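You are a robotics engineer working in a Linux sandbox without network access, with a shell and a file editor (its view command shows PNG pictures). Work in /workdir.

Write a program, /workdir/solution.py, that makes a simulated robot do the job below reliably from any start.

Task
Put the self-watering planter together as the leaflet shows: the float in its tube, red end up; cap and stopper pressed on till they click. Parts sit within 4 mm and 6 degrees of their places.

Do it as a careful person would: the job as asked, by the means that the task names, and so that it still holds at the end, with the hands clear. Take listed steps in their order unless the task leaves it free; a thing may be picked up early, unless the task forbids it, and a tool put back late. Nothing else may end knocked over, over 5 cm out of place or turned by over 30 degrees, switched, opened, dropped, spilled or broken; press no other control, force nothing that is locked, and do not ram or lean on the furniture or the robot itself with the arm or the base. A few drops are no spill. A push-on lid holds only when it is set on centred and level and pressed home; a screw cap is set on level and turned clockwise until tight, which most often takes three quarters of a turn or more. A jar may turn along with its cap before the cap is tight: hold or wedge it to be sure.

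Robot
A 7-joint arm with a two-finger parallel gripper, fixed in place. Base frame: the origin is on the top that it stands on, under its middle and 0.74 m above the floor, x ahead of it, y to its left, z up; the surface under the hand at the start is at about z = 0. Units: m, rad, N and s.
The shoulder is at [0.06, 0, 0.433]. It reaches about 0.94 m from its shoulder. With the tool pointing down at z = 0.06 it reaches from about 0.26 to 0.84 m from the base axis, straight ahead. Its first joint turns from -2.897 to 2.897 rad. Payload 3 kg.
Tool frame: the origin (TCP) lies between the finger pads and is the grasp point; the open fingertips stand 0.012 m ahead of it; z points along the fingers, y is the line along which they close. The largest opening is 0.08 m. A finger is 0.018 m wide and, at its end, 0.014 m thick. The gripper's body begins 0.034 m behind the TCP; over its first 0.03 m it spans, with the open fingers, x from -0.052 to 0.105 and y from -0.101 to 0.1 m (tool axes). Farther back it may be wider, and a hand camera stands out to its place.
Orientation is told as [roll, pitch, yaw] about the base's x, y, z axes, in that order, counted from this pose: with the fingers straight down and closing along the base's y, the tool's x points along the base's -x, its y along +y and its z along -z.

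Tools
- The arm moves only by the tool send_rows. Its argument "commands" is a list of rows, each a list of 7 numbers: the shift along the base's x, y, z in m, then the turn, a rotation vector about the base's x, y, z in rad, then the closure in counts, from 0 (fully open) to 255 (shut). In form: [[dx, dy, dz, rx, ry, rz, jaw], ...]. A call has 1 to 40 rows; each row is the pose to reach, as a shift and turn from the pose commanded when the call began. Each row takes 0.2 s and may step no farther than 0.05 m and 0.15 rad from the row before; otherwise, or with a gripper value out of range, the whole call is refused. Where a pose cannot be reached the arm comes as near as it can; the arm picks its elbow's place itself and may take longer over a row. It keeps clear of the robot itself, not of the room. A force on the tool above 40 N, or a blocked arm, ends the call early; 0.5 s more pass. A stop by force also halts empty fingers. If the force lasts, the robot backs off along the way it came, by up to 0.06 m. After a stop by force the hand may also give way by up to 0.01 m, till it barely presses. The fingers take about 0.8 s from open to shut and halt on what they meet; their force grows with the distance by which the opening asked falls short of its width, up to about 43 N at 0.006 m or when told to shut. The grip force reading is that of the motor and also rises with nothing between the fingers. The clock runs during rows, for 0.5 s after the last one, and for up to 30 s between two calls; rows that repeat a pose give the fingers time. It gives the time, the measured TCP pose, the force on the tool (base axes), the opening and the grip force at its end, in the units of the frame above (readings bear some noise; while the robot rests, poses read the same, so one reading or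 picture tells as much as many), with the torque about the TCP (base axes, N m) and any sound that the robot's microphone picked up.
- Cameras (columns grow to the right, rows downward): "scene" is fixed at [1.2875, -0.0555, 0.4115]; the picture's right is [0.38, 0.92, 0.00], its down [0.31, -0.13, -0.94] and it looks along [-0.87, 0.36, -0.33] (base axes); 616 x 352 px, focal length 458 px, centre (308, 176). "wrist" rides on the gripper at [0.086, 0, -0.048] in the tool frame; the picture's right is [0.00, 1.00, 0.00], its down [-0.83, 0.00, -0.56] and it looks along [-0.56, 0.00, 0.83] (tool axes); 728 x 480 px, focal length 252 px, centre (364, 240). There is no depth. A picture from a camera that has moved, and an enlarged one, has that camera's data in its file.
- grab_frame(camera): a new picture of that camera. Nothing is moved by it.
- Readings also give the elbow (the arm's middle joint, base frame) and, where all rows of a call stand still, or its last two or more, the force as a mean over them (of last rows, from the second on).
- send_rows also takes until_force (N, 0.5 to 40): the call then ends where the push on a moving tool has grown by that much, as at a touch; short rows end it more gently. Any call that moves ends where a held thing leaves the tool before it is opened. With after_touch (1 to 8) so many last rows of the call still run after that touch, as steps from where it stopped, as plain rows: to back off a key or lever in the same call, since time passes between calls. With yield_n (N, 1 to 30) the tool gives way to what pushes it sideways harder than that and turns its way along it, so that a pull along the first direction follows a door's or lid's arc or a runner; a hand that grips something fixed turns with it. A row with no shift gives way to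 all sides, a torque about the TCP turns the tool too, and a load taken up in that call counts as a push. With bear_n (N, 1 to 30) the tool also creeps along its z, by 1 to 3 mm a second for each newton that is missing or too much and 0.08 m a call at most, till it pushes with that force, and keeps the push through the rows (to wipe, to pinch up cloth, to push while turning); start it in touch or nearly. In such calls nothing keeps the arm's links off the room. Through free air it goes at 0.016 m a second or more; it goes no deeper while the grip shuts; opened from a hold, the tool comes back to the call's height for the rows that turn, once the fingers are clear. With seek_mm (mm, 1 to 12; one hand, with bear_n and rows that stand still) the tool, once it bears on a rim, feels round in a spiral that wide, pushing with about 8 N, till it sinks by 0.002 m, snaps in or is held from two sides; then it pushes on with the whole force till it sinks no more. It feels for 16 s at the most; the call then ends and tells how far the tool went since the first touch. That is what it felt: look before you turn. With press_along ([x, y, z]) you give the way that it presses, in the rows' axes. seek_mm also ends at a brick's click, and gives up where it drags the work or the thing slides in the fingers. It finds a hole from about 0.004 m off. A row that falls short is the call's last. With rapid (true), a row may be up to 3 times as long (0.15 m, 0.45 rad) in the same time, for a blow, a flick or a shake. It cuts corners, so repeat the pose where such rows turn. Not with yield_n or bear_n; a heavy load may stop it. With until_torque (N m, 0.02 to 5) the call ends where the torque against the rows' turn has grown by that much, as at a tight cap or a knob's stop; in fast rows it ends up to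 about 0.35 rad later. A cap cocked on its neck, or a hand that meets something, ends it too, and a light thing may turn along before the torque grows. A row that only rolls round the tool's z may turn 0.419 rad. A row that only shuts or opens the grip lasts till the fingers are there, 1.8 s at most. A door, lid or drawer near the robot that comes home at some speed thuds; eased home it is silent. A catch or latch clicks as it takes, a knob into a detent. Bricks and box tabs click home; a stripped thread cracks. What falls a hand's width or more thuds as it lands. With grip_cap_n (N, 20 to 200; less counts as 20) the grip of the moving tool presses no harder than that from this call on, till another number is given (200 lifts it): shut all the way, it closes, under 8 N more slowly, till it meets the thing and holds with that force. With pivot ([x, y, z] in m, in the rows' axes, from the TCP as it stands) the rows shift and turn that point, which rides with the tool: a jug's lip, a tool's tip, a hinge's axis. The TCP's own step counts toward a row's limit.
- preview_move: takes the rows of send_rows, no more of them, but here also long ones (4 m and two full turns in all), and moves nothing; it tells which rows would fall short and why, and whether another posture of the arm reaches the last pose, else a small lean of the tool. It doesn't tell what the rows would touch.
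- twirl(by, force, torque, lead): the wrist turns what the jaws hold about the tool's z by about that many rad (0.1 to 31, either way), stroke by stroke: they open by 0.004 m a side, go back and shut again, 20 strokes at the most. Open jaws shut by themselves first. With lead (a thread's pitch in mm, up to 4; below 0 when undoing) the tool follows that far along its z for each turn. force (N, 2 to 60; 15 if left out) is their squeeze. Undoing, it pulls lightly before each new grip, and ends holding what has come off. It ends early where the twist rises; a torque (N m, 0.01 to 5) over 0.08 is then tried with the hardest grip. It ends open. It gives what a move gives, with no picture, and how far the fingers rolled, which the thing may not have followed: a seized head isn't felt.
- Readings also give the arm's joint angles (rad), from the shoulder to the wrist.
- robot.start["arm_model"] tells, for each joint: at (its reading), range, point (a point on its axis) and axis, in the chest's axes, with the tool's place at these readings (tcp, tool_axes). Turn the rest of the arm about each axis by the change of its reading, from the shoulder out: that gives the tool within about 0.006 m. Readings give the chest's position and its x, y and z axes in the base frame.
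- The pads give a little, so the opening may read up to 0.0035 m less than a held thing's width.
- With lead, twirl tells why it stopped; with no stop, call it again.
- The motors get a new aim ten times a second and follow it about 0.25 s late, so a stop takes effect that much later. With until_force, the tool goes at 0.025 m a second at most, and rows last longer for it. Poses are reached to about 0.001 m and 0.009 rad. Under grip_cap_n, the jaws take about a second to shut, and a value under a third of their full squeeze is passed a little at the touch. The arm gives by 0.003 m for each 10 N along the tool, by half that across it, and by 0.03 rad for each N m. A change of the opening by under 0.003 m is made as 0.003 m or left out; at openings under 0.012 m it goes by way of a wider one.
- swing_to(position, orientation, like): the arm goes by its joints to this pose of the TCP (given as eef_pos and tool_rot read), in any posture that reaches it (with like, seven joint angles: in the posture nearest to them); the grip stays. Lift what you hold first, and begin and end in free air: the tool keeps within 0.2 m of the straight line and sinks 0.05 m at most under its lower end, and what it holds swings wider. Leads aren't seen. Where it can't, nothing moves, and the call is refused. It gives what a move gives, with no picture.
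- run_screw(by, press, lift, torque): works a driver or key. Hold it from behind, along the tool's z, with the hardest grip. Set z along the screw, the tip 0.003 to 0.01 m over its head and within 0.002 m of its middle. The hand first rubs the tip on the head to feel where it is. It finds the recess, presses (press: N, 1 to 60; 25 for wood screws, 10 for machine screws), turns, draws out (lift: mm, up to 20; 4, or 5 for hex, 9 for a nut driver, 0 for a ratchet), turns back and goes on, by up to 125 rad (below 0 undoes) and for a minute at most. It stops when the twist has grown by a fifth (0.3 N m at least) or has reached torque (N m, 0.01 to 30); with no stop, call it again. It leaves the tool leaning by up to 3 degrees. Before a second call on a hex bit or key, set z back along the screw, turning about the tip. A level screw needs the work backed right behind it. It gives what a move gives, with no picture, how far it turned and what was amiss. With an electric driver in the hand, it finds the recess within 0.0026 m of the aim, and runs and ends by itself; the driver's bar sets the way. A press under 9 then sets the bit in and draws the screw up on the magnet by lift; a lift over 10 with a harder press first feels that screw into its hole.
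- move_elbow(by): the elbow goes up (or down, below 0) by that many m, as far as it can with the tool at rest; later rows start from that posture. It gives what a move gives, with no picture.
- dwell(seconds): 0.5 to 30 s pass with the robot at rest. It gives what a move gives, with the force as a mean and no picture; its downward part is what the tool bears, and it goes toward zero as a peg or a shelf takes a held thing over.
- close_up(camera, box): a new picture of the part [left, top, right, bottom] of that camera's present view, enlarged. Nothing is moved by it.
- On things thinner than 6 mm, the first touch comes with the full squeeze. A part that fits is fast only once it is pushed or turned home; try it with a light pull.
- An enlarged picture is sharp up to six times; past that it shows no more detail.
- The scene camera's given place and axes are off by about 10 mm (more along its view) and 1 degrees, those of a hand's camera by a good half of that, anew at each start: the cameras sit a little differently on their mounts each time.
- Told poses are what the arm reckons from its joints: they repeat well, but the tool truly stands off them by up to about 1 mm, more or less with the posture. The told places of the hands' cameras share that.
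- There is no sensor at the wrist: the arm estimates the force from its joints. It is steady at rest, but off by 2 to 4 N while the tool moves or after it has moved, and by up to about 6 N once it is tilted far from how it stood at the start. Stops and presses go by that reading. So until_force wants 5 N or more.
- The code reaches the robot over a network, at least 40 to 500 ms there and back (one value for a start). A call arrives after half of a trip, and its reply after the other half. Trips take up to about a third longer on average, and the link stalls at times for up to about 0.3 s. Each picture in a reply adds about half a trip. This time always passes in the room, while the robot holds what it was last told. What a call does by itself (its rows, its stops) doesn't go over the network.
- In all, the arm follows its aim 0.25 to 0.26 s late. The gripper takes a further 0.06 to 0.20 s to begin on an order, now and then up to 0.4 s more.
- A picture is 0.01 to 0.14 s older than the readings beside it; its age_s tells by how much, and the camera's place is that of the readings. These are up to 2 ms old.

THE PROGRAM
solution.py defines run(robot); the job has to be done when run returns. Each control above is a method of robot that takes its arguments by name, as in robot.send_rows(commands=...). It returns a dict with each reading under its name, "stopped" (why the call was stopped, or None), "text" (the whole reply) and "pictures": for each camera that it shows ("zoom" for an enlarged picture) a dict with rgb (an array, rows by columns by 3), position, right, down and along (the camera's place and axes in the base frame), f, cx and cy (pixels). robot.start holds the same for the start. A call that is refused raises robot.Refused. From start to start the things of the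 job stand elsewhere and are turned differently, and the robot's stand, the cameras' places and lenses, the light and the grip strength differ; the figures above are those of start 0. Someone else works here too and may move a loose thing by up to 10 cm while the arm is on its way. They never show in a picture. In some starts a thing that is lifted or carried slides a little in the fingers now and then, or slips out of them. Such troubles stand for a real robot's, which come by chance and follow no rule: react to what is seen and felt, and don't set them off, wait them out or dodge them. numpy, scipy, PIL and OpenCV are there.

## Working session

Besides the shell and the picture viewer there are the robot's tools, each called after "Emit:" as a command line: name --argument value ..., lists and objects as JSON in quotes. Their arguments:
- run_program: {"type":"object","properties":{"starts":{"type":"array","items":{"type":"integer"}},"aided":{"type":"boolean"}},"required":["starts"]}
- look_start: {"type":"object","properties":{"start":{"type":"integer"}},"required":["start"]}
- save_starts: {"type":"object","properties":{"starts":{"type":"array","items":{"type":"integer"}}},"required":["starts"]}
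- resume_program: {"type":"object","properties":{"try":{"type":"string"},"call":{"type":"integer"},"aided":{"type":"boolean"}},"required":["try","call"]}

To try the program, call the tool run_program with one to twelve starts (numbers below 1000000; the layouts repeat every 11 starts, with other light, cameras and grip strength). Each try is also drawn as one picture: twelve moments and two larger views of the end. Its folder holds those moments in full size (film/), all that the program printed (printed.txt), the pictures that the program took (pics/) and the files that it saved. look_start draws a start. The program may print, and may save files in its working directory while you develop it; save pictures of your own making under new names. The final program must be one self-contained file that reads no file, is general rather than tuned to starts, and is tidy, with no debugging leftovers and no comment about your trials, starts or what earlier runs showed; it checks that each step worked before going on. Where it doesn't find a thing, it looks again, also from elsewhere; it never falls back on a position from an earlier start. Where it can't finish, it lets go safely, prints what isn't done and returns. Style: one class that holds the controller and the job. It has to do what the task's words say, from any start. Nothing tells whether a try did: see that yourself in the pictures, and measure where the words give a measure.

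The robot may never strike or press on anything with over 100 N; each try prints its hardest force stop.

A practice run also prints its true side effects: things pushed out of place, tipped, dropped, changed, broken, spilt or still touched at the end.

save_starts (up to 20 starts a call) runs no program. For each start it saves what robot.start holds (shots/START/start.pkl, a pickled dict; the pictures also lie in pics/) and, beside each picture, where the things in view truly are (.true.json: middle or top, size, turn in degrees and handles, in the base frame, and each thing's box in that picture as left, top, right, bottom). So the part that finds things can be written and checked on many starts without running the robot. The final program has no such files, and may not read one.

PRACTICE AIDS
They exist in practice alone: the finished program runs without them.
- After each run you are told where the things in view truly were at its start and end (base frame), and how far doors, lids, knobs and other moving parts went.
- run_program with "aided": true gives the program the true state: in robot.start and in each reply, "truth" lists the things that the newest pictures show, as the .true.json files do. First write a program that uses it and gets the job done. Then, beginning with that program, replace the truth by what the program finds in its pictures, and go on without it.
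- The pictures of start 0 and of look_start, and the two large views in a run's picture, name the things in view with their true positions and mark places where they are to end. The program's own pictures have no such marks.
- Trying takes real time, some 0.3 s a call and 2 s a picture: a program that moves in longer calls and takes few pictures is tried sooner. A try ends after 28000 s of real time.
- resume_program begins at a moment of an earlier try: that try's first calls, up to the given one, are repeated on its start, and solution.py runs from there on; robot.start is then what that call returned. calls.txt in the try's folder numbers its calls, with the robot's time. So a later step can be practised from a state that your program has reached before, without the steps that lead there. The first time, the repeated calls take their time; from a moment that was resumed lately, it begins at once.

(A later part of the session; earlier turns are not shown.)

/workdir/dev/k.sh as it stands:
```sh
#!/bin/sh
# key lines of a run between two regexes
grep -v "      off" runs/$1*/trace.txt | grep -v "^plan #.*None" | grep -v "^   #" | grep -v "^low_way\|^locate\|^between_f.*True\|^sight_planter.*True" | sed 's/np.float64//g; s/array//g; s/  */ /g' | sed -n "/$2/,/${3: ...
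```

View /workdir/v/a.png

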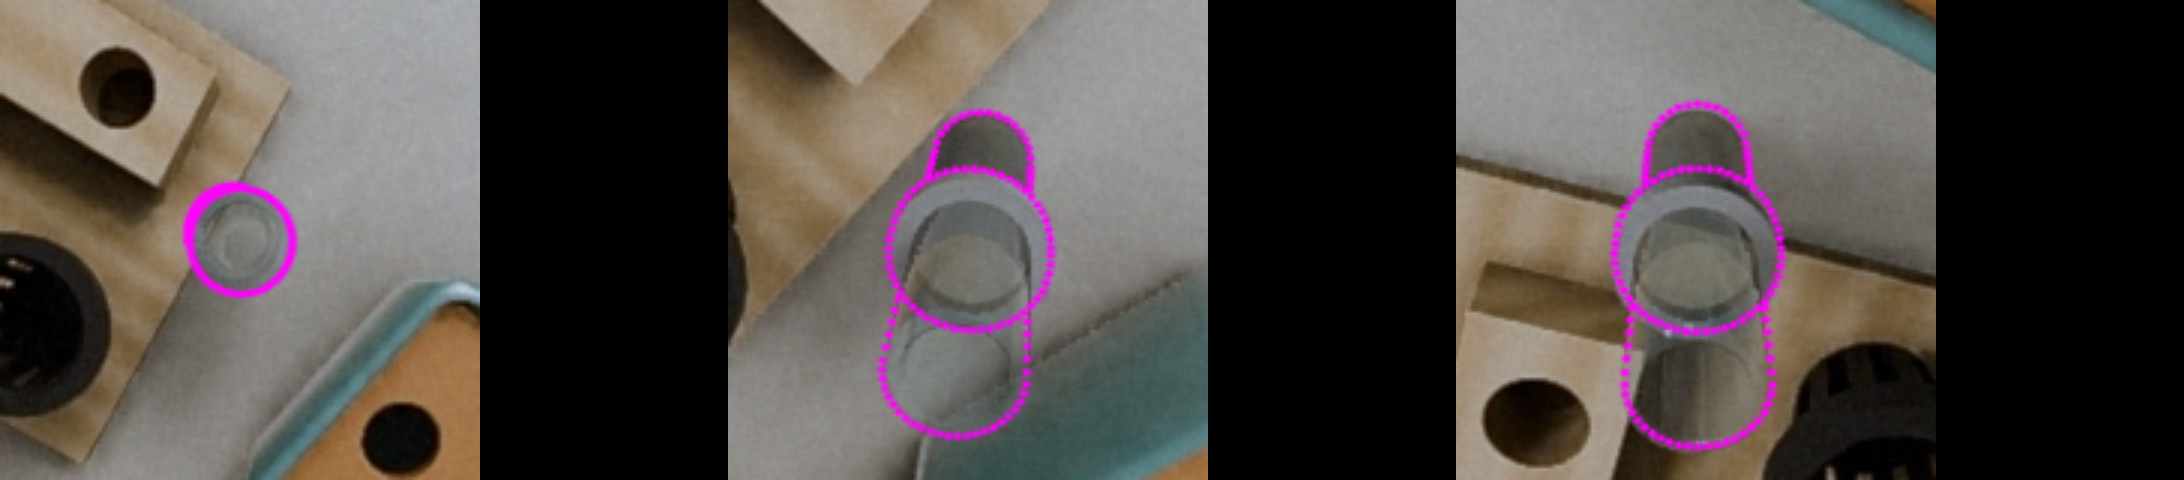

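```bash
cd /workdir && RAW=1 python3 dev/show.py 063_start238 2 0.8 129 132 135 138; sed -n 1,303p src/a_geometry.py | grep -n "def \|^[A-Z_]* =" | head -80; grep -n "def finger_boxes" -A42 src/a_geometry.py
```

```text
18:UP = np.array([0.0, 0.0, 1.0])
19:CUBE = np.array(list(itertools.product((-1, 1), repeat=3)))
24:def turn(rotvec):
28:def frame(position=(0, 0, 0), axes=None):
36:def upright(x, y, z, yaw=0.0):
40:def apply(place, points):
44:def local(place, points):
48:def heading(place):
52:def tilt(place):
56:def wrap(angle, period=2 * np.pi):
60:def norm(vectors):
64:def unit(vectors):
68:def ramp(value, start, end):
72:def ring(radius, z, x=0.0, count=36):
77:def lathe(*profile):
81:def rounded_rectangle(length, width, radius, z):
87:def box(x, y, z):
93:def corners(boxes):
97:def box_skin(block, step=0.005):
104:def balls(points, radius):
108:def round_skin(*profile, step=0.005):
117:def best_first(starts, judge, budget):
140:SHOULDER = np.array([0.06, 0.0, 0.433])
142:WRIST_WIND = (-2.077, 3.648)
143:EASY_POSTURE = (-0.2, 0.0, 2.6, 0.0, 0.77, 0.0)  # joints 2 to 7
145:FINGERS_DOWN = np.diag([-1.0, 1.0, -1.0])
146:MOUNTING_PLATE = box((-0.2, 0.148), (-0.135, 0.2145), (0.066, 0.1))
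147:POLE = box((-0.19, -0.14), (0.147, 0.197), (0.1, 0.7))
148:ROBOT_SKIN = np.vstack([
155:def tool_frame(pose):
159:def azimuth(point):
163:def pose_of(tool, yaw=None):
171:def shifted(pose, shift):
175:def arm_joints(pose):
188:def wrist_balls(pose):
195:def wrist_bend(pose):
202:def behind_pole(elbow, hand):
208:def round_back(pose):
215:def strain(pose, row):
229:def finger_boxes(gap):
239:def hand_bodies(gap, camera):
252:def distance(place, boxes, obstacles, enough=0.02):
261:def clearance(pose, bodies, obstacles, enough=0.02, floor=True):
268:def spread(poses, step, angle):
277:def sweep(start, goal):
285:def swung(pose, bearing):
291:def eased(pose, straighten):
300:DETOURS = (lambda start, goal: sweep(start, goal)[1:-1],
229:def finger_boxes(gap):
230-    """Both fingers, from the tips back, and last the palm."""
231-    half = gap / 2
232-    sections = [(0.009, 0.0, 0.015, -0.0095, 0.012), (0.0105, 0.002, 0.020, -0.021, -0.0095),
233-                (0.0105, 0.005, 0.026, -0.034, -0.021)]
234-    fingers = [box((-x, x), sorted((side * (half + inner), side * (half + outer))), (back, front))
235-               for x, inner, outer, back, front in sections for side in (-1, 1)]
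236-    return np.array([*fingers, box((-0.021, 0.021), (-0.102, 0.102), (-0.05, -0.034))])
237-
238-
239-def hand_bodies(gap, camera):
240-    """The hand as (frame, boxes) in the tool's frame."""
241-    housing = [box((-0.026, 0.026), (-0.102, 0.102), (-0.07, -0.05)),
242-               box((-0.032, 0.032), (-0.102, 0.102), (-0.105, -0.07)),
243-               box((-0.053, -0.02), (-0.017, 0.017), (-0.085, -0.043)),
244-               box((-0.045, 0.045), (-0.088, 0.045), (-0.15, -0.105)),
245-               box((-0.06, 0.06), (-0.06, 0.06), (-0.27, -0.15))]
246-    lens = box((-0.017, 0.017), (-0.017, 0.017), (-0.03, 0.002))
247-    bracket = box((-0.04, 0.04), (-0.012, 0.012), (-0.01, 0.01))
248-    return [(np.eye(4), np.vstack([finger_boxes(gap), housing])), (camera, lens[None]),
249-            (frame((0.06, 0, -0.08), turn([0, -0.58, 0])), bracket[None])]
250-
251-
252-def distance(place, boxes, obstacles, enough=0.02):
253-    """The least distance of boxes at a place from obstacles (x, y, z, radius); below 0 where they overlap."""
254-    points, ends = local(place, obstacles[:, :3]), corners(boxes)
255-    near = ((points > ends.min(0) - 2 * enough) & (points < ends.max(0) + 2 * enough)).all(1)
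256-    beyond = abs(points[near, None] - boxes[:, 0]) - boxes[:, 1]
257-    apart = norm(np.maximum(beyond, 0)) + np.minimum(beyond.max(-1), 0)
258-    return (apart - obstacles[near, 3:]).min(initial=enough)
259-
260-
261-def clearance(pose, bodies, obstacles, enough=0.02, floor=True):
262-    """The least distance of bodies that ride on the tool from obstacles and from the table."""
263-    tool = tool_frame(pose)
264-    return min(min(distance(tool @ place, boxes, obstacles, enough),
265-                   apply(tool @ place, corners(boxes))[:, 2].min() if floor else enough) for place, boxes in bodies)
266-
267-
268-def spread(poses, step, angle):
269-    """The poses along straight legs through the given ones, the first left out."""
270-    out = []
271-    for a, b in itertools.pairwise(poses):
```

View /workdir/v/a.png

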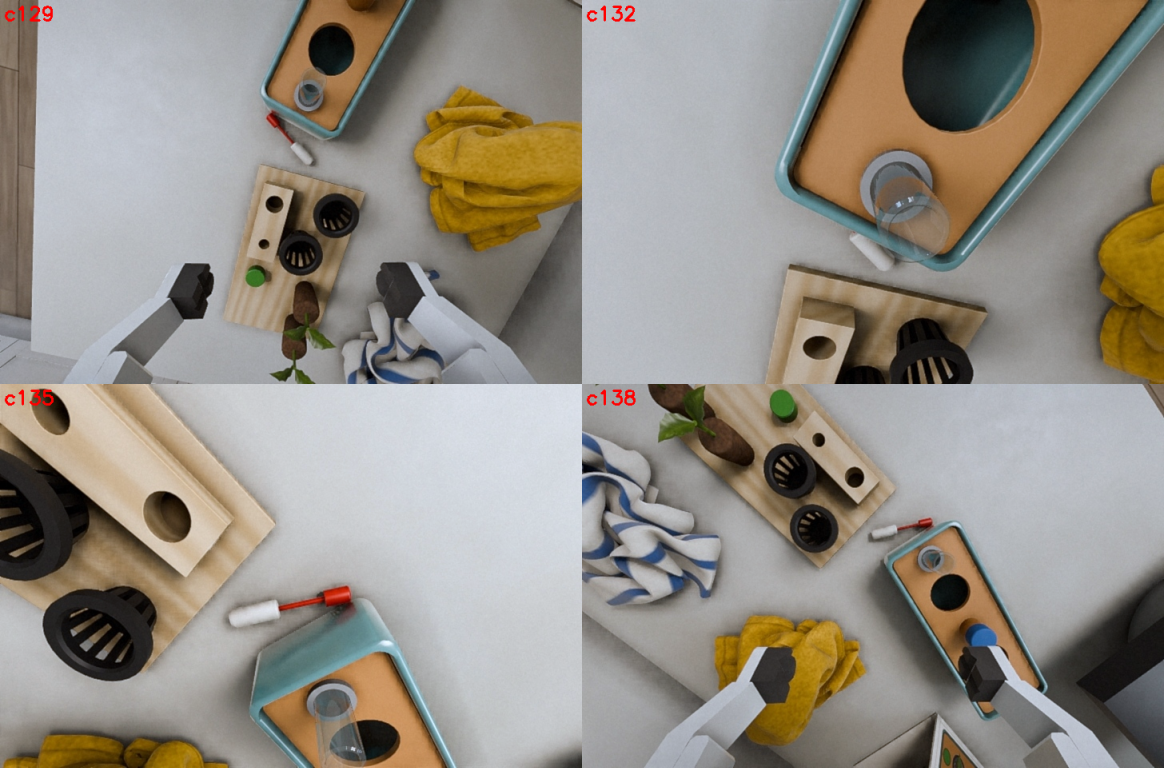

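```bash
cd /workdir && cat dev/slips.py; python3 dev/slips.py 30 63 | cut -c1-200 | tail -50
```

```text
import glob,re,sys,collections
C=collections.Counter()
for f in sorted(glob.glob('/workdir/runs/0*/trace.txt')):
    run=f.split('/')[-2]
    if not(int(sys.argv[1])<=int(run[:3])<=int(sys.argv[2])): continue
    cur=None; lean=None; n=0
    for l in open(f):
        m=re.match(r"plan #\d+ \S+ \('(\w+)', \(array\(\[([^\]]*)\]",l)
        if m: kind=m.group(1); lean=float(m.group(2).split(',')[4]); key=kind+('_top' if kind=='seedling' and abs(lean)<0.05 else '')
        if re.match(r"pick #\d+ \S+ \(True",l) and 'drag' not in l: C[key,'n']+=1; n+=1
        if 'left the' in l: C[key,'lost']+=1; print(run,key,'pick',n,re.sub(r' q \[[^\]]*\]| F \[[^\]]*\]','',l.strip())[:100])
for k in sorted({k for k,_ in C}): print(k,C[k,'n'],C[k,'lost'])
033_start26 basket pick 7 #149 t329 send_ [0.657 0.306 0.185] [ 0.7  -0.12 -0.  ] gap 0.0027  thud row 9: the held thing left 
033_start32 seedling pick 9 #178 t428 send_ [0.812 0.317 0.2  ] [ 3.13  0.8  -0.01] gap 0.0   row 9: the held thing left the too
044_start74 deck pick 1 #81 t160 send_ [-0.182  0.333  0.121] [0.77 0.68 0.  ] gap 0.0   row 5: the held thing left the tool
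045_start208 seedling_top pick 8 #167 t470 send_ [0.775 0.165 0.108] [ 0.79 -0.   -0.  ] gap 0.0   row 9: the held thing left the too
046_start216 tube pick 2 #91 t220 send_ [0.545 0.235 0.15 ] [ 0.26 -0.   -0.  ] gap 0.0   row 5: the held thing left the tool
046_start221 stopper pick 2 #59 t137 send_ [0.511 0.102 0.073] [ 2.24 -0.12 -0.01] gap 0.0   row 21: the held thing left the too
046_start221 basket pick 10 #251 t598 send_ [0.606 0.315 0.1  ] [ 0.53 -0.12  0.  ] gap 0.0387   row 5: the held thing left the 
047_start226 tube pick 2 #92 t221 send_ [0.543 0.231 0.16 ] [ 2.22 -0.   -0.  ] gap 0.0   row 6: the held thing left the tool
047_start226 seedling pick 10 #221 t590 send_ [0.735 0.214 0.108] [-3.14  0.67 -0.  ] gap 0.0109   row 5: the held thing left the 
047_start229 stopper pick 2 #87 t176 send_ [0.605 0.149 0.074] [ 1.11 -0.42  0.  ] gap 0.0   row 18: the held thing left the too
048_start226 seedling pick 1 #221 t588 send_ [0.735 0.215 0.108] [-3.14  0.66 -0.  ] gap 0.0105   row 5: the held thing left the 
055_start231 seedling_top pick 11 #259 t639 send_ [0.501 0.189 0.175] [ 0.73 -0.   -0.  ] gap 0.0221 G0   row 26: the held thing left 
055_start232 seedling_top pick 11 #249 t637 send_ [0.369 0.204 0.175] [1.87 0.   0.  ] gap 0.0221 G0   row 33: the held thing left the
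055_start232 seedling pick 12 #313 t768 send_ [0.735 0.316 0.106] [ 3.14  0.66 -0.  ] gap 0.0229 G0   row 4: the held thing left t
055_start233 deck pick 0 #40 t83 send_ [0.121 0.292 0.056] [0.6  0.32 0.  ] gap 0.0 G24   row 5: the held thing left the tool
055_start233 seedling pick 13 #323 t837 send_ [0.499 0.073 0.096] [ 2.56  0.8  -0.01] gap 0.0229 G0   row 11: the held thing left 
055_start235 stopper pick 2 #77 t171 send_ [0.834 0.143 0.064] [ 0.13 -0.32  0.  ] gap 0.0 G28   row 5: the held thing left the 
056_start232 seedling pick 3 #278 t657 send_ [0.513 0.091 0.092] [-0.12  0.8   0.  ] gap 0.0101 G5   row 4: the held thing left t
056_start232 seedling pick 15 #515 t1090 send_ [0.513 0.09  0.094] [0.26 0.8  0.  ] gap 0.0164 G0   row 4: the held thing left the
056_start232 seedling pick 20 #622 t1310 send_ [0.511 0.092 0.096] [0.79 0.8  0.  ] gap 0.0234 G0   row 5: the held thing left the
059_start230 seedling pick 1 #548 t1422 send_ [0.526 0.092 0.096] [2.88 0.8  0.  ] gap 0.0229 G0   row 5: the held thing left the
063_start238 basket pick 30 #872 t1902 send_ [0.249 0.276 0.107] [ 0.7  -0.01 -0.01] gap 0.0016 G0 6  row 7: the held thing left
063_start240 seedling_top pick 14 #361 t849 send_ [0.629 0.194 0.109] [-0.7 -0.   0. ] gap 0.0224 G1   row 15: the held thing left the
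basket 139 3
cap 84 0
deck 73 2
float 68 0
seedling 138 9
seedling_top 56 4
stopper 96 3
tube 77 2
```

```bash
cd /workdir && W=140 N=45 dev/k.sh 063_start238 "STEP.*cap" "STEP.*basket" | grep -v "^refresh.*True\|^sight_load"; echo ....; W=140 N=400 dev/k.sh 063_start238 "STEP.*cap" "STEP.*basket" | grep "^find \|^pick" | tail -22
```

```text
STEP #138 cap
plan #139 1.6s ('cap', (([ 0.669, 0.235, 0.026, 1.44 , -0.22 , 0. ]), (0.039), ([0., 0., 1.]), (3.88)))
pick #147 9.4s (True, 'cap', '')
DROP cap 7
insert #150 1.5s (False, 'cap')
find_planter #153 0.7s (True, 'trough@[0.305 0.263 0.035] err[-0.1 -1.6 -0.1] dyaw0.5 tilt0.0/0')
find #163 4.7s (True, 'cap@[0.573 0.188 0.016] err[-1.6 -1.5 4. ] tilt159.3/158')
pick #163 5.7s (False, 'cap', '')
pick #166 1.0s (False, 'cap', '')
plan_shove #167 14.1s (([0.562, 0.194, 0.047, 1.833, 0. , 0.3 ]), ([ 0. , -0.04 , -0.007, 0. , 0. , 0. ]))
drag #175 0.0s cap@[0.573 0.172 0.016] err[ -2.3 -17.3 4. ] tilt159.3/158
pick #175 14.4s (True, 'cap', 'drag')
find #185 5.1s (True, 'cap@[0.573 0.188 0.014] err[-1.7 -0.7 1.8] tilt158.8/158')
pick #185 6.2s (False, 'cap', '')
plan_shove #186 12.6s (([0.579, 0.19 , 0.043, 1.833, 0.3 , 0. ]), ([-0.025, -0.031, -0.007, 0. , 0. , 0. ]))
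drag #194 0.0s cap@[0.563 0.176 0.014] err[-11.5 -13.5 1.8] tilt158.8/158
pick #194 12.9s (True, 'cap', 'drag')
find #204 4.5s (True, 'cap@[0.573 0.188 0.014] err[-0.8 0.1 1.6] tilt161.2/159')
plan #205 5.1s ('cap', (([ 0.573, 0.189, 0.018, 1.645, 0.317, -0.044]), (0.039), ([0., 0., 1.]), (9.63)))
pick #213 16.8s (True, 'cap', 'aside')
lower #221 0.0s (True, 'cap', ([-0.2, 0.4, 0.1]), 0, ([ 1.7 , -0.46, -0. ]))
insert #223 2.4s (True, 'cap')
find #233 4.3s (True, 'cap@[0.532 0.101 0.007] err[-0.7 0.1 0. ] tilt180.0/180')
plan #234 3.1s ('cap', (([ 0.532, 0.101, 0.017, -0.131, 0.842, 0. ]), (0.048), ([0., 0., 1.]), (6.38)))
pick #242 13.1s (True, 'cap', 'aside')
lower #247 0.0s (True, 'cap', ([-0.2, -0.3, 0.4]), 0, ([-0.13, -0.37, 0. ]))
insert #249 1.1s (True, 'cap')
find #262 4.9s (True, 'cap@[0.545 0.076 0.007] err[-1. 0.1 0. ] tilt180.0/180')
plan #263 3.1s ('cap', (([ 0.545, 0.076, 0.017, 0.131, 0.842, -0. ]), (0.048), ([0., 0., 1.]), (6.54)))
pick #271 13.9s (True, 'cap', 'aside')
lower #276 0.0s (True, 'cap', ([ 0.4, -0. , 0.5]), 0, ([ 0.13, -0.39, -0. ]))
insert #278 1.1s (True, 'cap')
find #291 4.9s (True, 'cap@[0.542 0.09 0.007] err[-0.5 -0. 0. ] tilt180.0/180')
plan #292 3.5s ('cap', (([ 0.542, 0.09 , 0.017, 1.146, 0.842, -0. ]), (0.048), ([0., 0., 1.]), (6.47)))
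....
find #466 3.5s (True, 'cap@[0.547 0.101 0.007] err[-0.3 0.4 0. ] tilt180.0/180')
pick #476 11.1s (True, 'cap', 'aside')
find #496 4.5s (True, 'cap@[0.549 0.09 0.007] err[-0.5 -0.3 0. ] tilt180.0/180')
pick #505 25.8s (True, 'cap', 'aside')
find #522 4.2s (True, 'cap@[0.532 0.099 0.007] err[-0.8 0.5 0. ] tilt180.0/180')
pick #531 12.3s (True, 'cap', 'aside')
find #551 4.5s (True, 'cap@[0.546 0.099 0.007] err[-0.3 -0.1 0. ] tilt180.0/180')
pick #561 12.6s (True, 'cap', 'aside')
find #581 4.3s (True, 'cap@[0.55 0.09 0.007] err[-1. 0. 0.] tilt180.0/180')
pick #591 12.8s (True, 'cap', 'aside')
find #611 4.7s (True, 'cap@[0.545 0.101 0.007] err[-0.6 0.2 0. ] tilt180.0/180')
pick #621 13.3s (True, 'cap', 'aside')
find #641 4.3s (True, 'cap@[0.551 0.08 0.007] err[-0.5 0.6 0. ] tilt180.0/180')
pick #650 12.3s (True, 'cap', 'aside')
find #670 4.5s (True, 'cap@[0.54 0.092 0.007] err[-0.4 0. 0. ] tilt180.0/180')
pick #680 12.8s (True, 'cap', 'aside')
find #700 4.6s (True, 'cap@[0.547 0.083 0.007] err[-0. 0.6 0. ] tilt180.0/180')
pick #710 12.6s (True, 'cap', 'aside')
find #730 3.6s (True, 'cap@[0.542 0.092 0.007] err[-0.8 0.6 0. ] tilt180.0/180')
pick #740 10.4s (True, 'cap', 'aside')
find #760 3.6s (True, 'cap@[0.542 0.089 0.007] err[-0.3 0.4 0. ] tilt180.0/180')
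pick #770 10.3s (True, 'cap', 'aside')
```

```bash
cd /workdir && W=140 N=400 dev/k.sh 063_start241 "STEP.*cap" "STEP.*basket" | grep "^find \|^pick\|DROP\|^lower" | head -12; echo ...; W=150 N=400 dev/k.sh 063_start241 "STEP.*basket" "STEP.*seedling" | grep "^find \|^pick\|DROP\|^lower\|^plan\|STEP" | head -42
```

```text
pick #348 9.0s (True, 'cap', '')
DROP cap 1
find #439 24.5s (True, 'cap@[0.169 0.571 0.015] err[-583.3 923.6 748.1] tilt90.5/0')
pick #439 24.9s (False, 'cap', '')
find #471 10.1s (True, 'cap@[0.153 0.617 0.015] err[-599.2 969.8 748.1] tilt90.5/0')
pick #471 10.4s (False, 'cap', '')
pick #471 1.4s (False, 'cap', '')
pick #471 0.3s (False, 'cap', '')
pick #471 1.2s (False, 'cap', '')
...
STEP #471 basket
find #493 12.8s (True, 'basket@[0.608 0.152 0.024] err[-0.4 -0.7 0.1] tilt76.7/75')
plan #494 0.9s ('basket', (([ 0.59 , 0.129, 0.031, 0.906, -0.539, -0. ]), (0.076), ([0., 0., 1.]), (1.81)))
find #507 6.0s (True, 'basket@[0.608 0.152 0.024] err[-0.4 -0.5 0.1] tilt76.7/75')
plan #508 0.9s ('basket', (([ 0.59 , 0.13 , 0.031, 0.908, -0.539, -0. ]), (0.076), ([0., 0., 1.]), (1.84)))
pick #515 39.9s (True, 'basket', 'aside')
lower #521 0.0s (False, 'basket', ([0.7, 0.1, 5.2]), 0, ([-0.13, 0.81, -0. ]))
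lower #528 0.0s (False, 'basket', ([-0. , 0. , 7.5]), 0, ([-0.13, 0.81, 0. ]))
lower #535 0.0s (False, 'basket', ([ 0.5, -0.2, 15.3]), 0, ([-0.13, 0.87, -0. ]))
lower #542 0.0s (False, 'basket', ([ 0.2, -0.1, 15.5]), 0, ([-0.13, 0.88, -0. ]))
lower #549 0.0s (False, 'basket', ([ 0.7, -0.2, 15.9]), 0, ([-0.13, 0.88, -0. ]))
lower #556 0.0s (False, 'basket', ([ 0.5, 0.1, 15.6]), 0, ([-0.13, 0.88, 0. ]))
lower #561 0.0s (False, 'basket', ([ 1. , 0.5, 15.9]), 0, ([-0.13, 0.89, -0. ]))
lower #566 0.0s (False, 'basket', ([ 1. , -0.3, 15.9]), 0, ([-0.13, 0.89, 0. ]))
lower #573 0.0s (False, 'basket', ([-0.6, 0.6, 15.9]), 0, ([-0.13, 0.89, 0. ]))
lower #580 0.0s (False, 'basket', ([ 0.8, -0.3, 15.7]), 0, ([-0.13, 0.89, -0. ]))
lower #587 0.0s (False, 'basket', ([ 0.4, 0. , 16.3]), 0, ([-0.13, 0.89, 0. ]))
lower #594 0.0s (False, 'basket', ([-0.3, -0.1, 16. ]), 0, ([-0.13, 0.9 , 0. ]))
lower #604 0.0s (False, 'basket', ([ 0.4, 0.4, 16.5]), 0, ([-0.13, 1.09, 0. ]))
lower #611 0.0s (False, 'basket', ([ 0.6, 0.6, 16.2]), 0, ([-0.13, 1.09, 0. ]))
lower #619 0.0s (False, 'basket', ([ 1.2, -0.2, 24.4]), 0, ([-0.01, -0.07, 0. ]))
lower #627 0.0s (False, 'basket', ([-0.1, 0.5, 31.3]), 0, ([0.38, 0.15, 0. ]))
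lower #632 0.0s (False, 'basket', ([ 0.5, 0.6, 31.2]), 0, ([0.38, 0.16, 0. ]))
lower #637 0.0s (False, 'basket', ([ 0.7, 0.6, 31.5]), 0, ([0.38, 0.17, 0. ]))
lower #642 0.0s (False, 'basket', ([-0.3, -0.3, 31.6]), 0, ([0.38, 0.18, 0. ]))
lower #647 0.0s (False, 'basket', ([-0. , -0.3, 31.8]), 0, ([0.38, 0.18, 0. ]))
lower #652 0.0s (False, 'basket', ([ 0.2, 0.1, 32.1]), 0, ([0.38, 0.18, 0. ]))
lower #657 0.0s (False, 'basket', ([ 0.1, 0.1, 32.1]), 0, ([0.38, 0.19, 0. ]))
lower #662 0.0s (False, 'basket', ([ 0.4, 0.1, 32.8]), 0, ([0.38, 0.19, 0. ]))
lower #667 0.0s (False, 'basket', ([ 0.3, -0.6, 32.2]), 0, ([0.38, 0.2 , 0. ]))
lower #672 0.0s (False, 'basket', ([ 0.1, 0.9, 32.4]), 0, ([0.38, 0.19, 0. ]))
find #767 34.3s (False, 'basket@[0.461 0.092 0.058] err[29.3 13.1 29.6] tilt76.9/90')
pick #767 34.3s (False, 'basket', '')
find #864 40.6s (False, 'basket@[0.528 0.089 0.023] err[96.3 10. -5. ] tilt0.0/90')
pick #864 40.6s (False, 'basket', '')
find #954 41.1s (False, 'basket@[0.461 0.092 0.058] err[29.3 13.1 29.6] tilt76.9/90')
pick #954 41.1s (False, 'basket', '')
find #1050 44.0s (False, 'basket@[0.528 0.089 0.023] err[96.3 10. -5. ] tilt0.0/90')
pick #1050 44.0s (False, 'basket', '')
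STEP #1050 basket
find #1139 37.7s (False, 'basket@[0.461 0.092 0.058] err[29.3 13.1 29.6] tilt76.9/90')
pick #1139 37.7s (False, 'basket', '')
```

```bash
cd /workdir && grep -v "      off" runs/063_start241/trace.txt | sed 's/ q \[[^]]*\]//; s/send_ //; s/np.float64//g; s/array//g; s/  */ /g' | sed -n '/^pick #348/,/^find #439/p' | grep -n "force\|thud\|DROP\|locate" | cut -c1-170 | head; echo;  grep -v "      off" runs/063_start241/trace.txt | sed 's/ q \[[^]]*\]//; s/send_ //; s/np.float64//g; s/array//g; s/  */ /g' | sed -n '/^STEP #471/,/^lower #535/p' | cut -c1-150 | grep -v "preview"; grep -n "passed its limit" runs/063_start241/trace.txt | cut -c1-120;  W=140 N=400 dev/k.sh 063_start241 "STEP.*tube" "STEP.*cap" | grep "^find \|^pick\|DROP\|STEP"
```

```text
3:DROP cap 1
4: #350 t860 [0.73 0.188 0.065] [ 0.79 -0.12 -0. ] gap 0.0 G25 F [0.8, 0.6, 1.0] thud 
5: #351 t862 [0.73 0.188 0.065] [ 0.79 -0.12 -0. ] gap 0.0371 G0 F [0.8, 0.7, 1.1] thud 
18:locate 3 1 0.0 [0.77 0.235 0.016] 0
27:locate 3 4 0.2 [0.323 0.461 0.015] 91
34:locate 3 2 0.26 [0.23 0.465 0.015] 89
39:locate 1 3 0.43 [0.169 0.571 0.015] 91

STEP #471 basket
 #472 t1129 [0.23 0.411 0.223] [-0.01 0.4 -0. ] gap 0.0798 G0 F [-0.8, 1.0, -1.0] 
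 #474 t1133 [0.591 0.09 0.222] [-0. 0.4 0. ] gap 0.0798 G0 F [-2.2, 1.9, 1.0] 
 #477 t1137 [0.595 0.138 0.18 ] [ 0. -0. 0.] gap 0.0798 G0 F [-1.5, 1.7, 0.7] 
 #480 t1143 [0.593 0.138 0.18 ] [ 2.1 0. -0. ] gap 0.0798 G0 F [-0.4, -0.4, -0.2] 
locate 3 3 0.26 [0.593 0.138 0.025] 74
 #483 t1150 [ 0.497 -0.017 0.222] [ 2.09 0.4 -0. ] gap 0.0798 G0 F [-0.6, 0.6, 1.3] 
 #486 t1153 [0.657 0.142 0.223] [2.1 0.4 0. ] gap 0.0798 G0 F [-0.8, -1.7, -0.3] 
 #489 t1157 [0.606 0.152 0.18 ] [ 2.09 0. -0. ] gap 0.0798 G0 F [0.4, 1.3, 0.3] 
 #492 t1163 [0.608 0.153 0.179] [0. 0. 0.] gap 0.0798 G0 F [-0.9, -0.2, 0.9] 
locate 3 1 0.68 [0.608 0.152 0.024] 77
find #493 12.8s (True, 'basket@[0.608 0.152 0.024] err[-0.4 -0.7 0.1] tilt76.7/75')
plan #494 0.9s ('basket', (([ 0.59 , 0.129, 0.031, 0.906, -0.539, -0. ]), (0.076), ([0., 0., 1.]), (1.81)))
 #495 t1178 [0.608 0.153 0.179] [0. 0. 0.] gap 0.0757 G0 F [-0.9, -0.1, 0.9] 
 #496 t1183 [0.59 0.129 0.086] [ 0.9 -0.54 0. ] gap 0.0757 G0 F [-2.0, 0.3, 1.5] 
refresh #497 0.2s (False, 'basket@[0.608 0.152 0.024] err[-0.4 -0.7 0.1] tilt76.7/75')
 #498 t1184 [0.59 0.129 0.086] [ 0.9 -0.54 0. ] gap 0.0798 G0 F [-2.1, 0.2, 1.5] 
 #500 t1188 [0.651 0.197 0.223] [ 0.78 0.4 -0. ] gap 0.0798 G0 F [-0.6, -0.5, -0.6] 
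 #503 t1193 [0.609 0.154 0.179] [0. 0.01 0. ] gap 0.0798 G0 F [-1.9, -0.3, 0.5] 
 #506 t1199 [0.607 0.152 0.179] [2.09 0. 0. ] gap 0.0798 G0 F [0.6, 0.8, -0.3] 
locate 3 4 0.69 [0.608 0.152 0.024] 77
find #507 6.0s (True, 'basket@[0.608 0.152 0.024] err[-0.4 -0.5 0.1] tilt76.7/75')
plan #508 0.9s ('basket', (([ 0.59 , 0.13 , 0.031, 0.908, -0.539, -0. ]), (0.076), ([0., 0., 1.]), (1.84)))
 #509 t1214 [0.607 0.152 0.179] [2.09 0. 0. ] gap 0.0757 G0 F [0.7, 0.7, -0.2] 
 #510 t1220 [0.589 0.13 0.086] [ 0.91 -0.55 -0. ] gap 0.0757 G0 F [-2.3, 0.6, 2.1] 
refresh #511 0.2s (False, 'basket@[0.608 0.152 0.024] err[-0.4 -0.5 0.1] tilt76.7/75')
 #512 t1221 [0.59 0.13 0.086] [ 0.91 -0.54 -0. ] gap 0.0757 G0 F [-3.5, 1.0, 2.0] 
 #513 t1225 [0.59 0.13 0.031] [ 0.91 -0.54 -0. ] gap 0.0757 G0 F [-2.9, 0.5, 1.9] 7 
 #514 t1226 [0.59 0.13 0.031] [ 0.91 -0.54 -0. ] gap 0.0554 G33 F [-2.8, 0.5, 2.0] 
 #515 t1228 [0.59 0.13 0.07] [ 0.91 -0.54 -0. ] gap 0.0554 G33 F [-2.3, -0.1, 0.7] 
pick #515 39.9s (True, 'basket', 'aside')
low_way #515 0.3s [[0.59, 0.13, 0.07, 0.91], [0.56, 0.11, 0.07, 0.45]]
 #517 t1235 [0.529 0.089 0.088] [-0.13 0.8 0. ] gap 0.0554 G34 F [0.6, 2.4, -2.4] 
sight_load #518 0.2s ('basket@[0.529 0.089 0.062] err[1. 0.2 4.8] tilt0.7/1', (0.19))
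 #519 t1238 [0.529 0.089 0.063] [-0.14 0.81 -0. ] gap 0.0554 G34 F [0.0, 2.0, 0.8] 15 
 #520 t1240 [0.53 0.09 0.054] [-0.13 0.81 -0. ] gap 0.0554 G34 F [-1.5, 1.1, 1.1] 6 row 7: touch 
 #521 t1241 [0.53 0.089 0.054] [-0.13 0.81 0. ] gap 0.0554 G34 F [-1.3, 1.4, 1.1] 6 row 4: touch 
lower #521 0.0s (False, 'basket', ([0.7, 0.1, 5.2]), 0, ([-0.13, 0.81, -0. ]))
 #522 t1243 [0.529 0.089 0.087] [-0.13 0.81 0. ] gap 0.0554 G34 F [-0.6, 1.2, -1.8] 
low_way #522 0.2s [[0.53, 0.09, 0.09, -0.13], [0.53, 0.09, 0.09, -0.13]]
 #524 t1246 [0.53 0.089 0.084] [-0.13 0.81 0. ] gap 0.0554 G34 F [-0.4, 1.5, -0.7] 
sight_load #525 0.2s ('basket@[0.529 0.089 0.06 ] err[ 0.2 -0.3 6.5] tilt0.1/2', (0.25))
 #526 t1249 [0.529 0.09 0.06 ] [-0.14 0.81 0. ] gap 0.0554 G34 F [-1.0, 0.5, 0.7] 15 
 #527 t1250 [0.531 0.09 0.054] [-0.13 0.81 0. ] gap 0.0554 G34 F [-1.4, 1.8, 0.7] 6 row 6: touch 
 #528 t1252 [0.53 0.09 0.054] [-0.13 0.81 0. ] gap 0.0554 G34 F [-2.0, 1.8, 1.1] 6 row 4: touch 
lower #528 0.0s (False, 'basket', ([-0. , 0. , 7.5]), 0, ([-0.13, 0.81, 0. ]))
 #529 t1253 [0.529 0.089 0.084] [-0.13 0.81 0. ] gap 0.0554 G34 F [-0.7, 2.1, -2.9] 
low_way #529 0.2s [[0.53, 0.09, 0.08, -0.13], [0.53, 0.09, 0.08, -0.13]]
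 #531 t1256 [0.53 0.09 0.082] [-0.14 0.81 0. ] gap 0.0554 G34 F [-1.6, 1.4, -2.0] 
sight_load #532 0.1s ('basket@[0.533 0.093 0.065] err[ 3.2 3.2 -11. ] tilt3.6/2', (0.32))
 #533 t1259 [0.527 0.086 0.055] [-0.13 0.87 -0. ] gap 0.0554 G34 F [-1.6, 0.9, 3.2] 15 
 #534 t1260 [0.527 0.086 0.055] [-0.13 0.87 -0. ] gap 0.0554 G34 F [-0.5, 1.0, 1.5] 6 row 3: touch 
 #535 t1262 [0.527 0.086 0.055] [-0.13 0.87 -0. ] gap 0.0554 G34 F [-0.7, 0.3, 0.9] 6 row 3: touch 
lower #535 0.0s (False, 'basket', ([ 0.5, -0.2, 15.3]), 0, ([-0.13, 0.87, -0. ]))
398:   #268 t610 send_ [0.507 0.099 0.084] [-0.36  0.48 -0.  ] gap 0.0128 G33 F [-1.2, 0.7, 4.5] q [0.1 0.6 0.1 2.2 0.2 
405:   #271 t644 send_ [0.503 0.091 0.084] [-0.09  0.48  0.  ] gap 0.0128 G34 F [-1.9, 0.8, 4.0] q [0.1 0.6 0.1 2.1 0.1 
410:   #274 t662 send_ [0.507 0.092 0.07 ] [-0.09  0.47 -0.01] gap 0.013 G34 F [0.3, 1.5, -0.7] q [0.1 0.7 0.1 2.1 0.1 0
STEP #68 tube
pick #77 8.7s (True, 'tube', '')
DROP tube 2
find #147 48.0s (True, 'tube@[0.575 0.244 0.054] err[-3.8 0.2 -3.5] tilt20.1/20')
pick #156 53.4s (True, 'tube', '')
STEP #164 float
pick #173 13.7s (True, 'float', '')
DROP float 4
find #189 5.4s (True, 'float@[ 0.628 0.186 -0.02 ] err[ 24.6 -7.5 -27. ] tilt12.7/91')
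find #203 5.2s (True, 'float@[ 0.634 0.185 -0.023] err[ 30.5 -7.9 -29.6] tilt8.6/91')
find #217 6.2s (True, 'float@[0.603 0.192 0.007] err[ 0.1 -1. -0.1] tilt90.5/91')
pick #217 54.9s (False, 'float', '')
pick #220 3.4s (False, 'float', '')
pick #229 8.9s (True, 'basket', 'aside')
pick #236 3.5s (False, 'float', '')
pick #245 14.7s (True, 'basket', 'aside')
pick #266 12.3s (True, 'float', 'aside')
find #292 7.1s (True, 'float@[0.527 0.089 0.007] err[ 0.3 -0.9 -0.5] tilt90.5/91')
pick #302 14.0s (True, 'float', 'aside')
find #322 6.8s (True, 'float@[0.525 0.091 0.044] err[-0.6 -0.2 0. ] tilt0.0/0')
pick #331 22.4s (True, 'float', '')
STEP #339 cap
```

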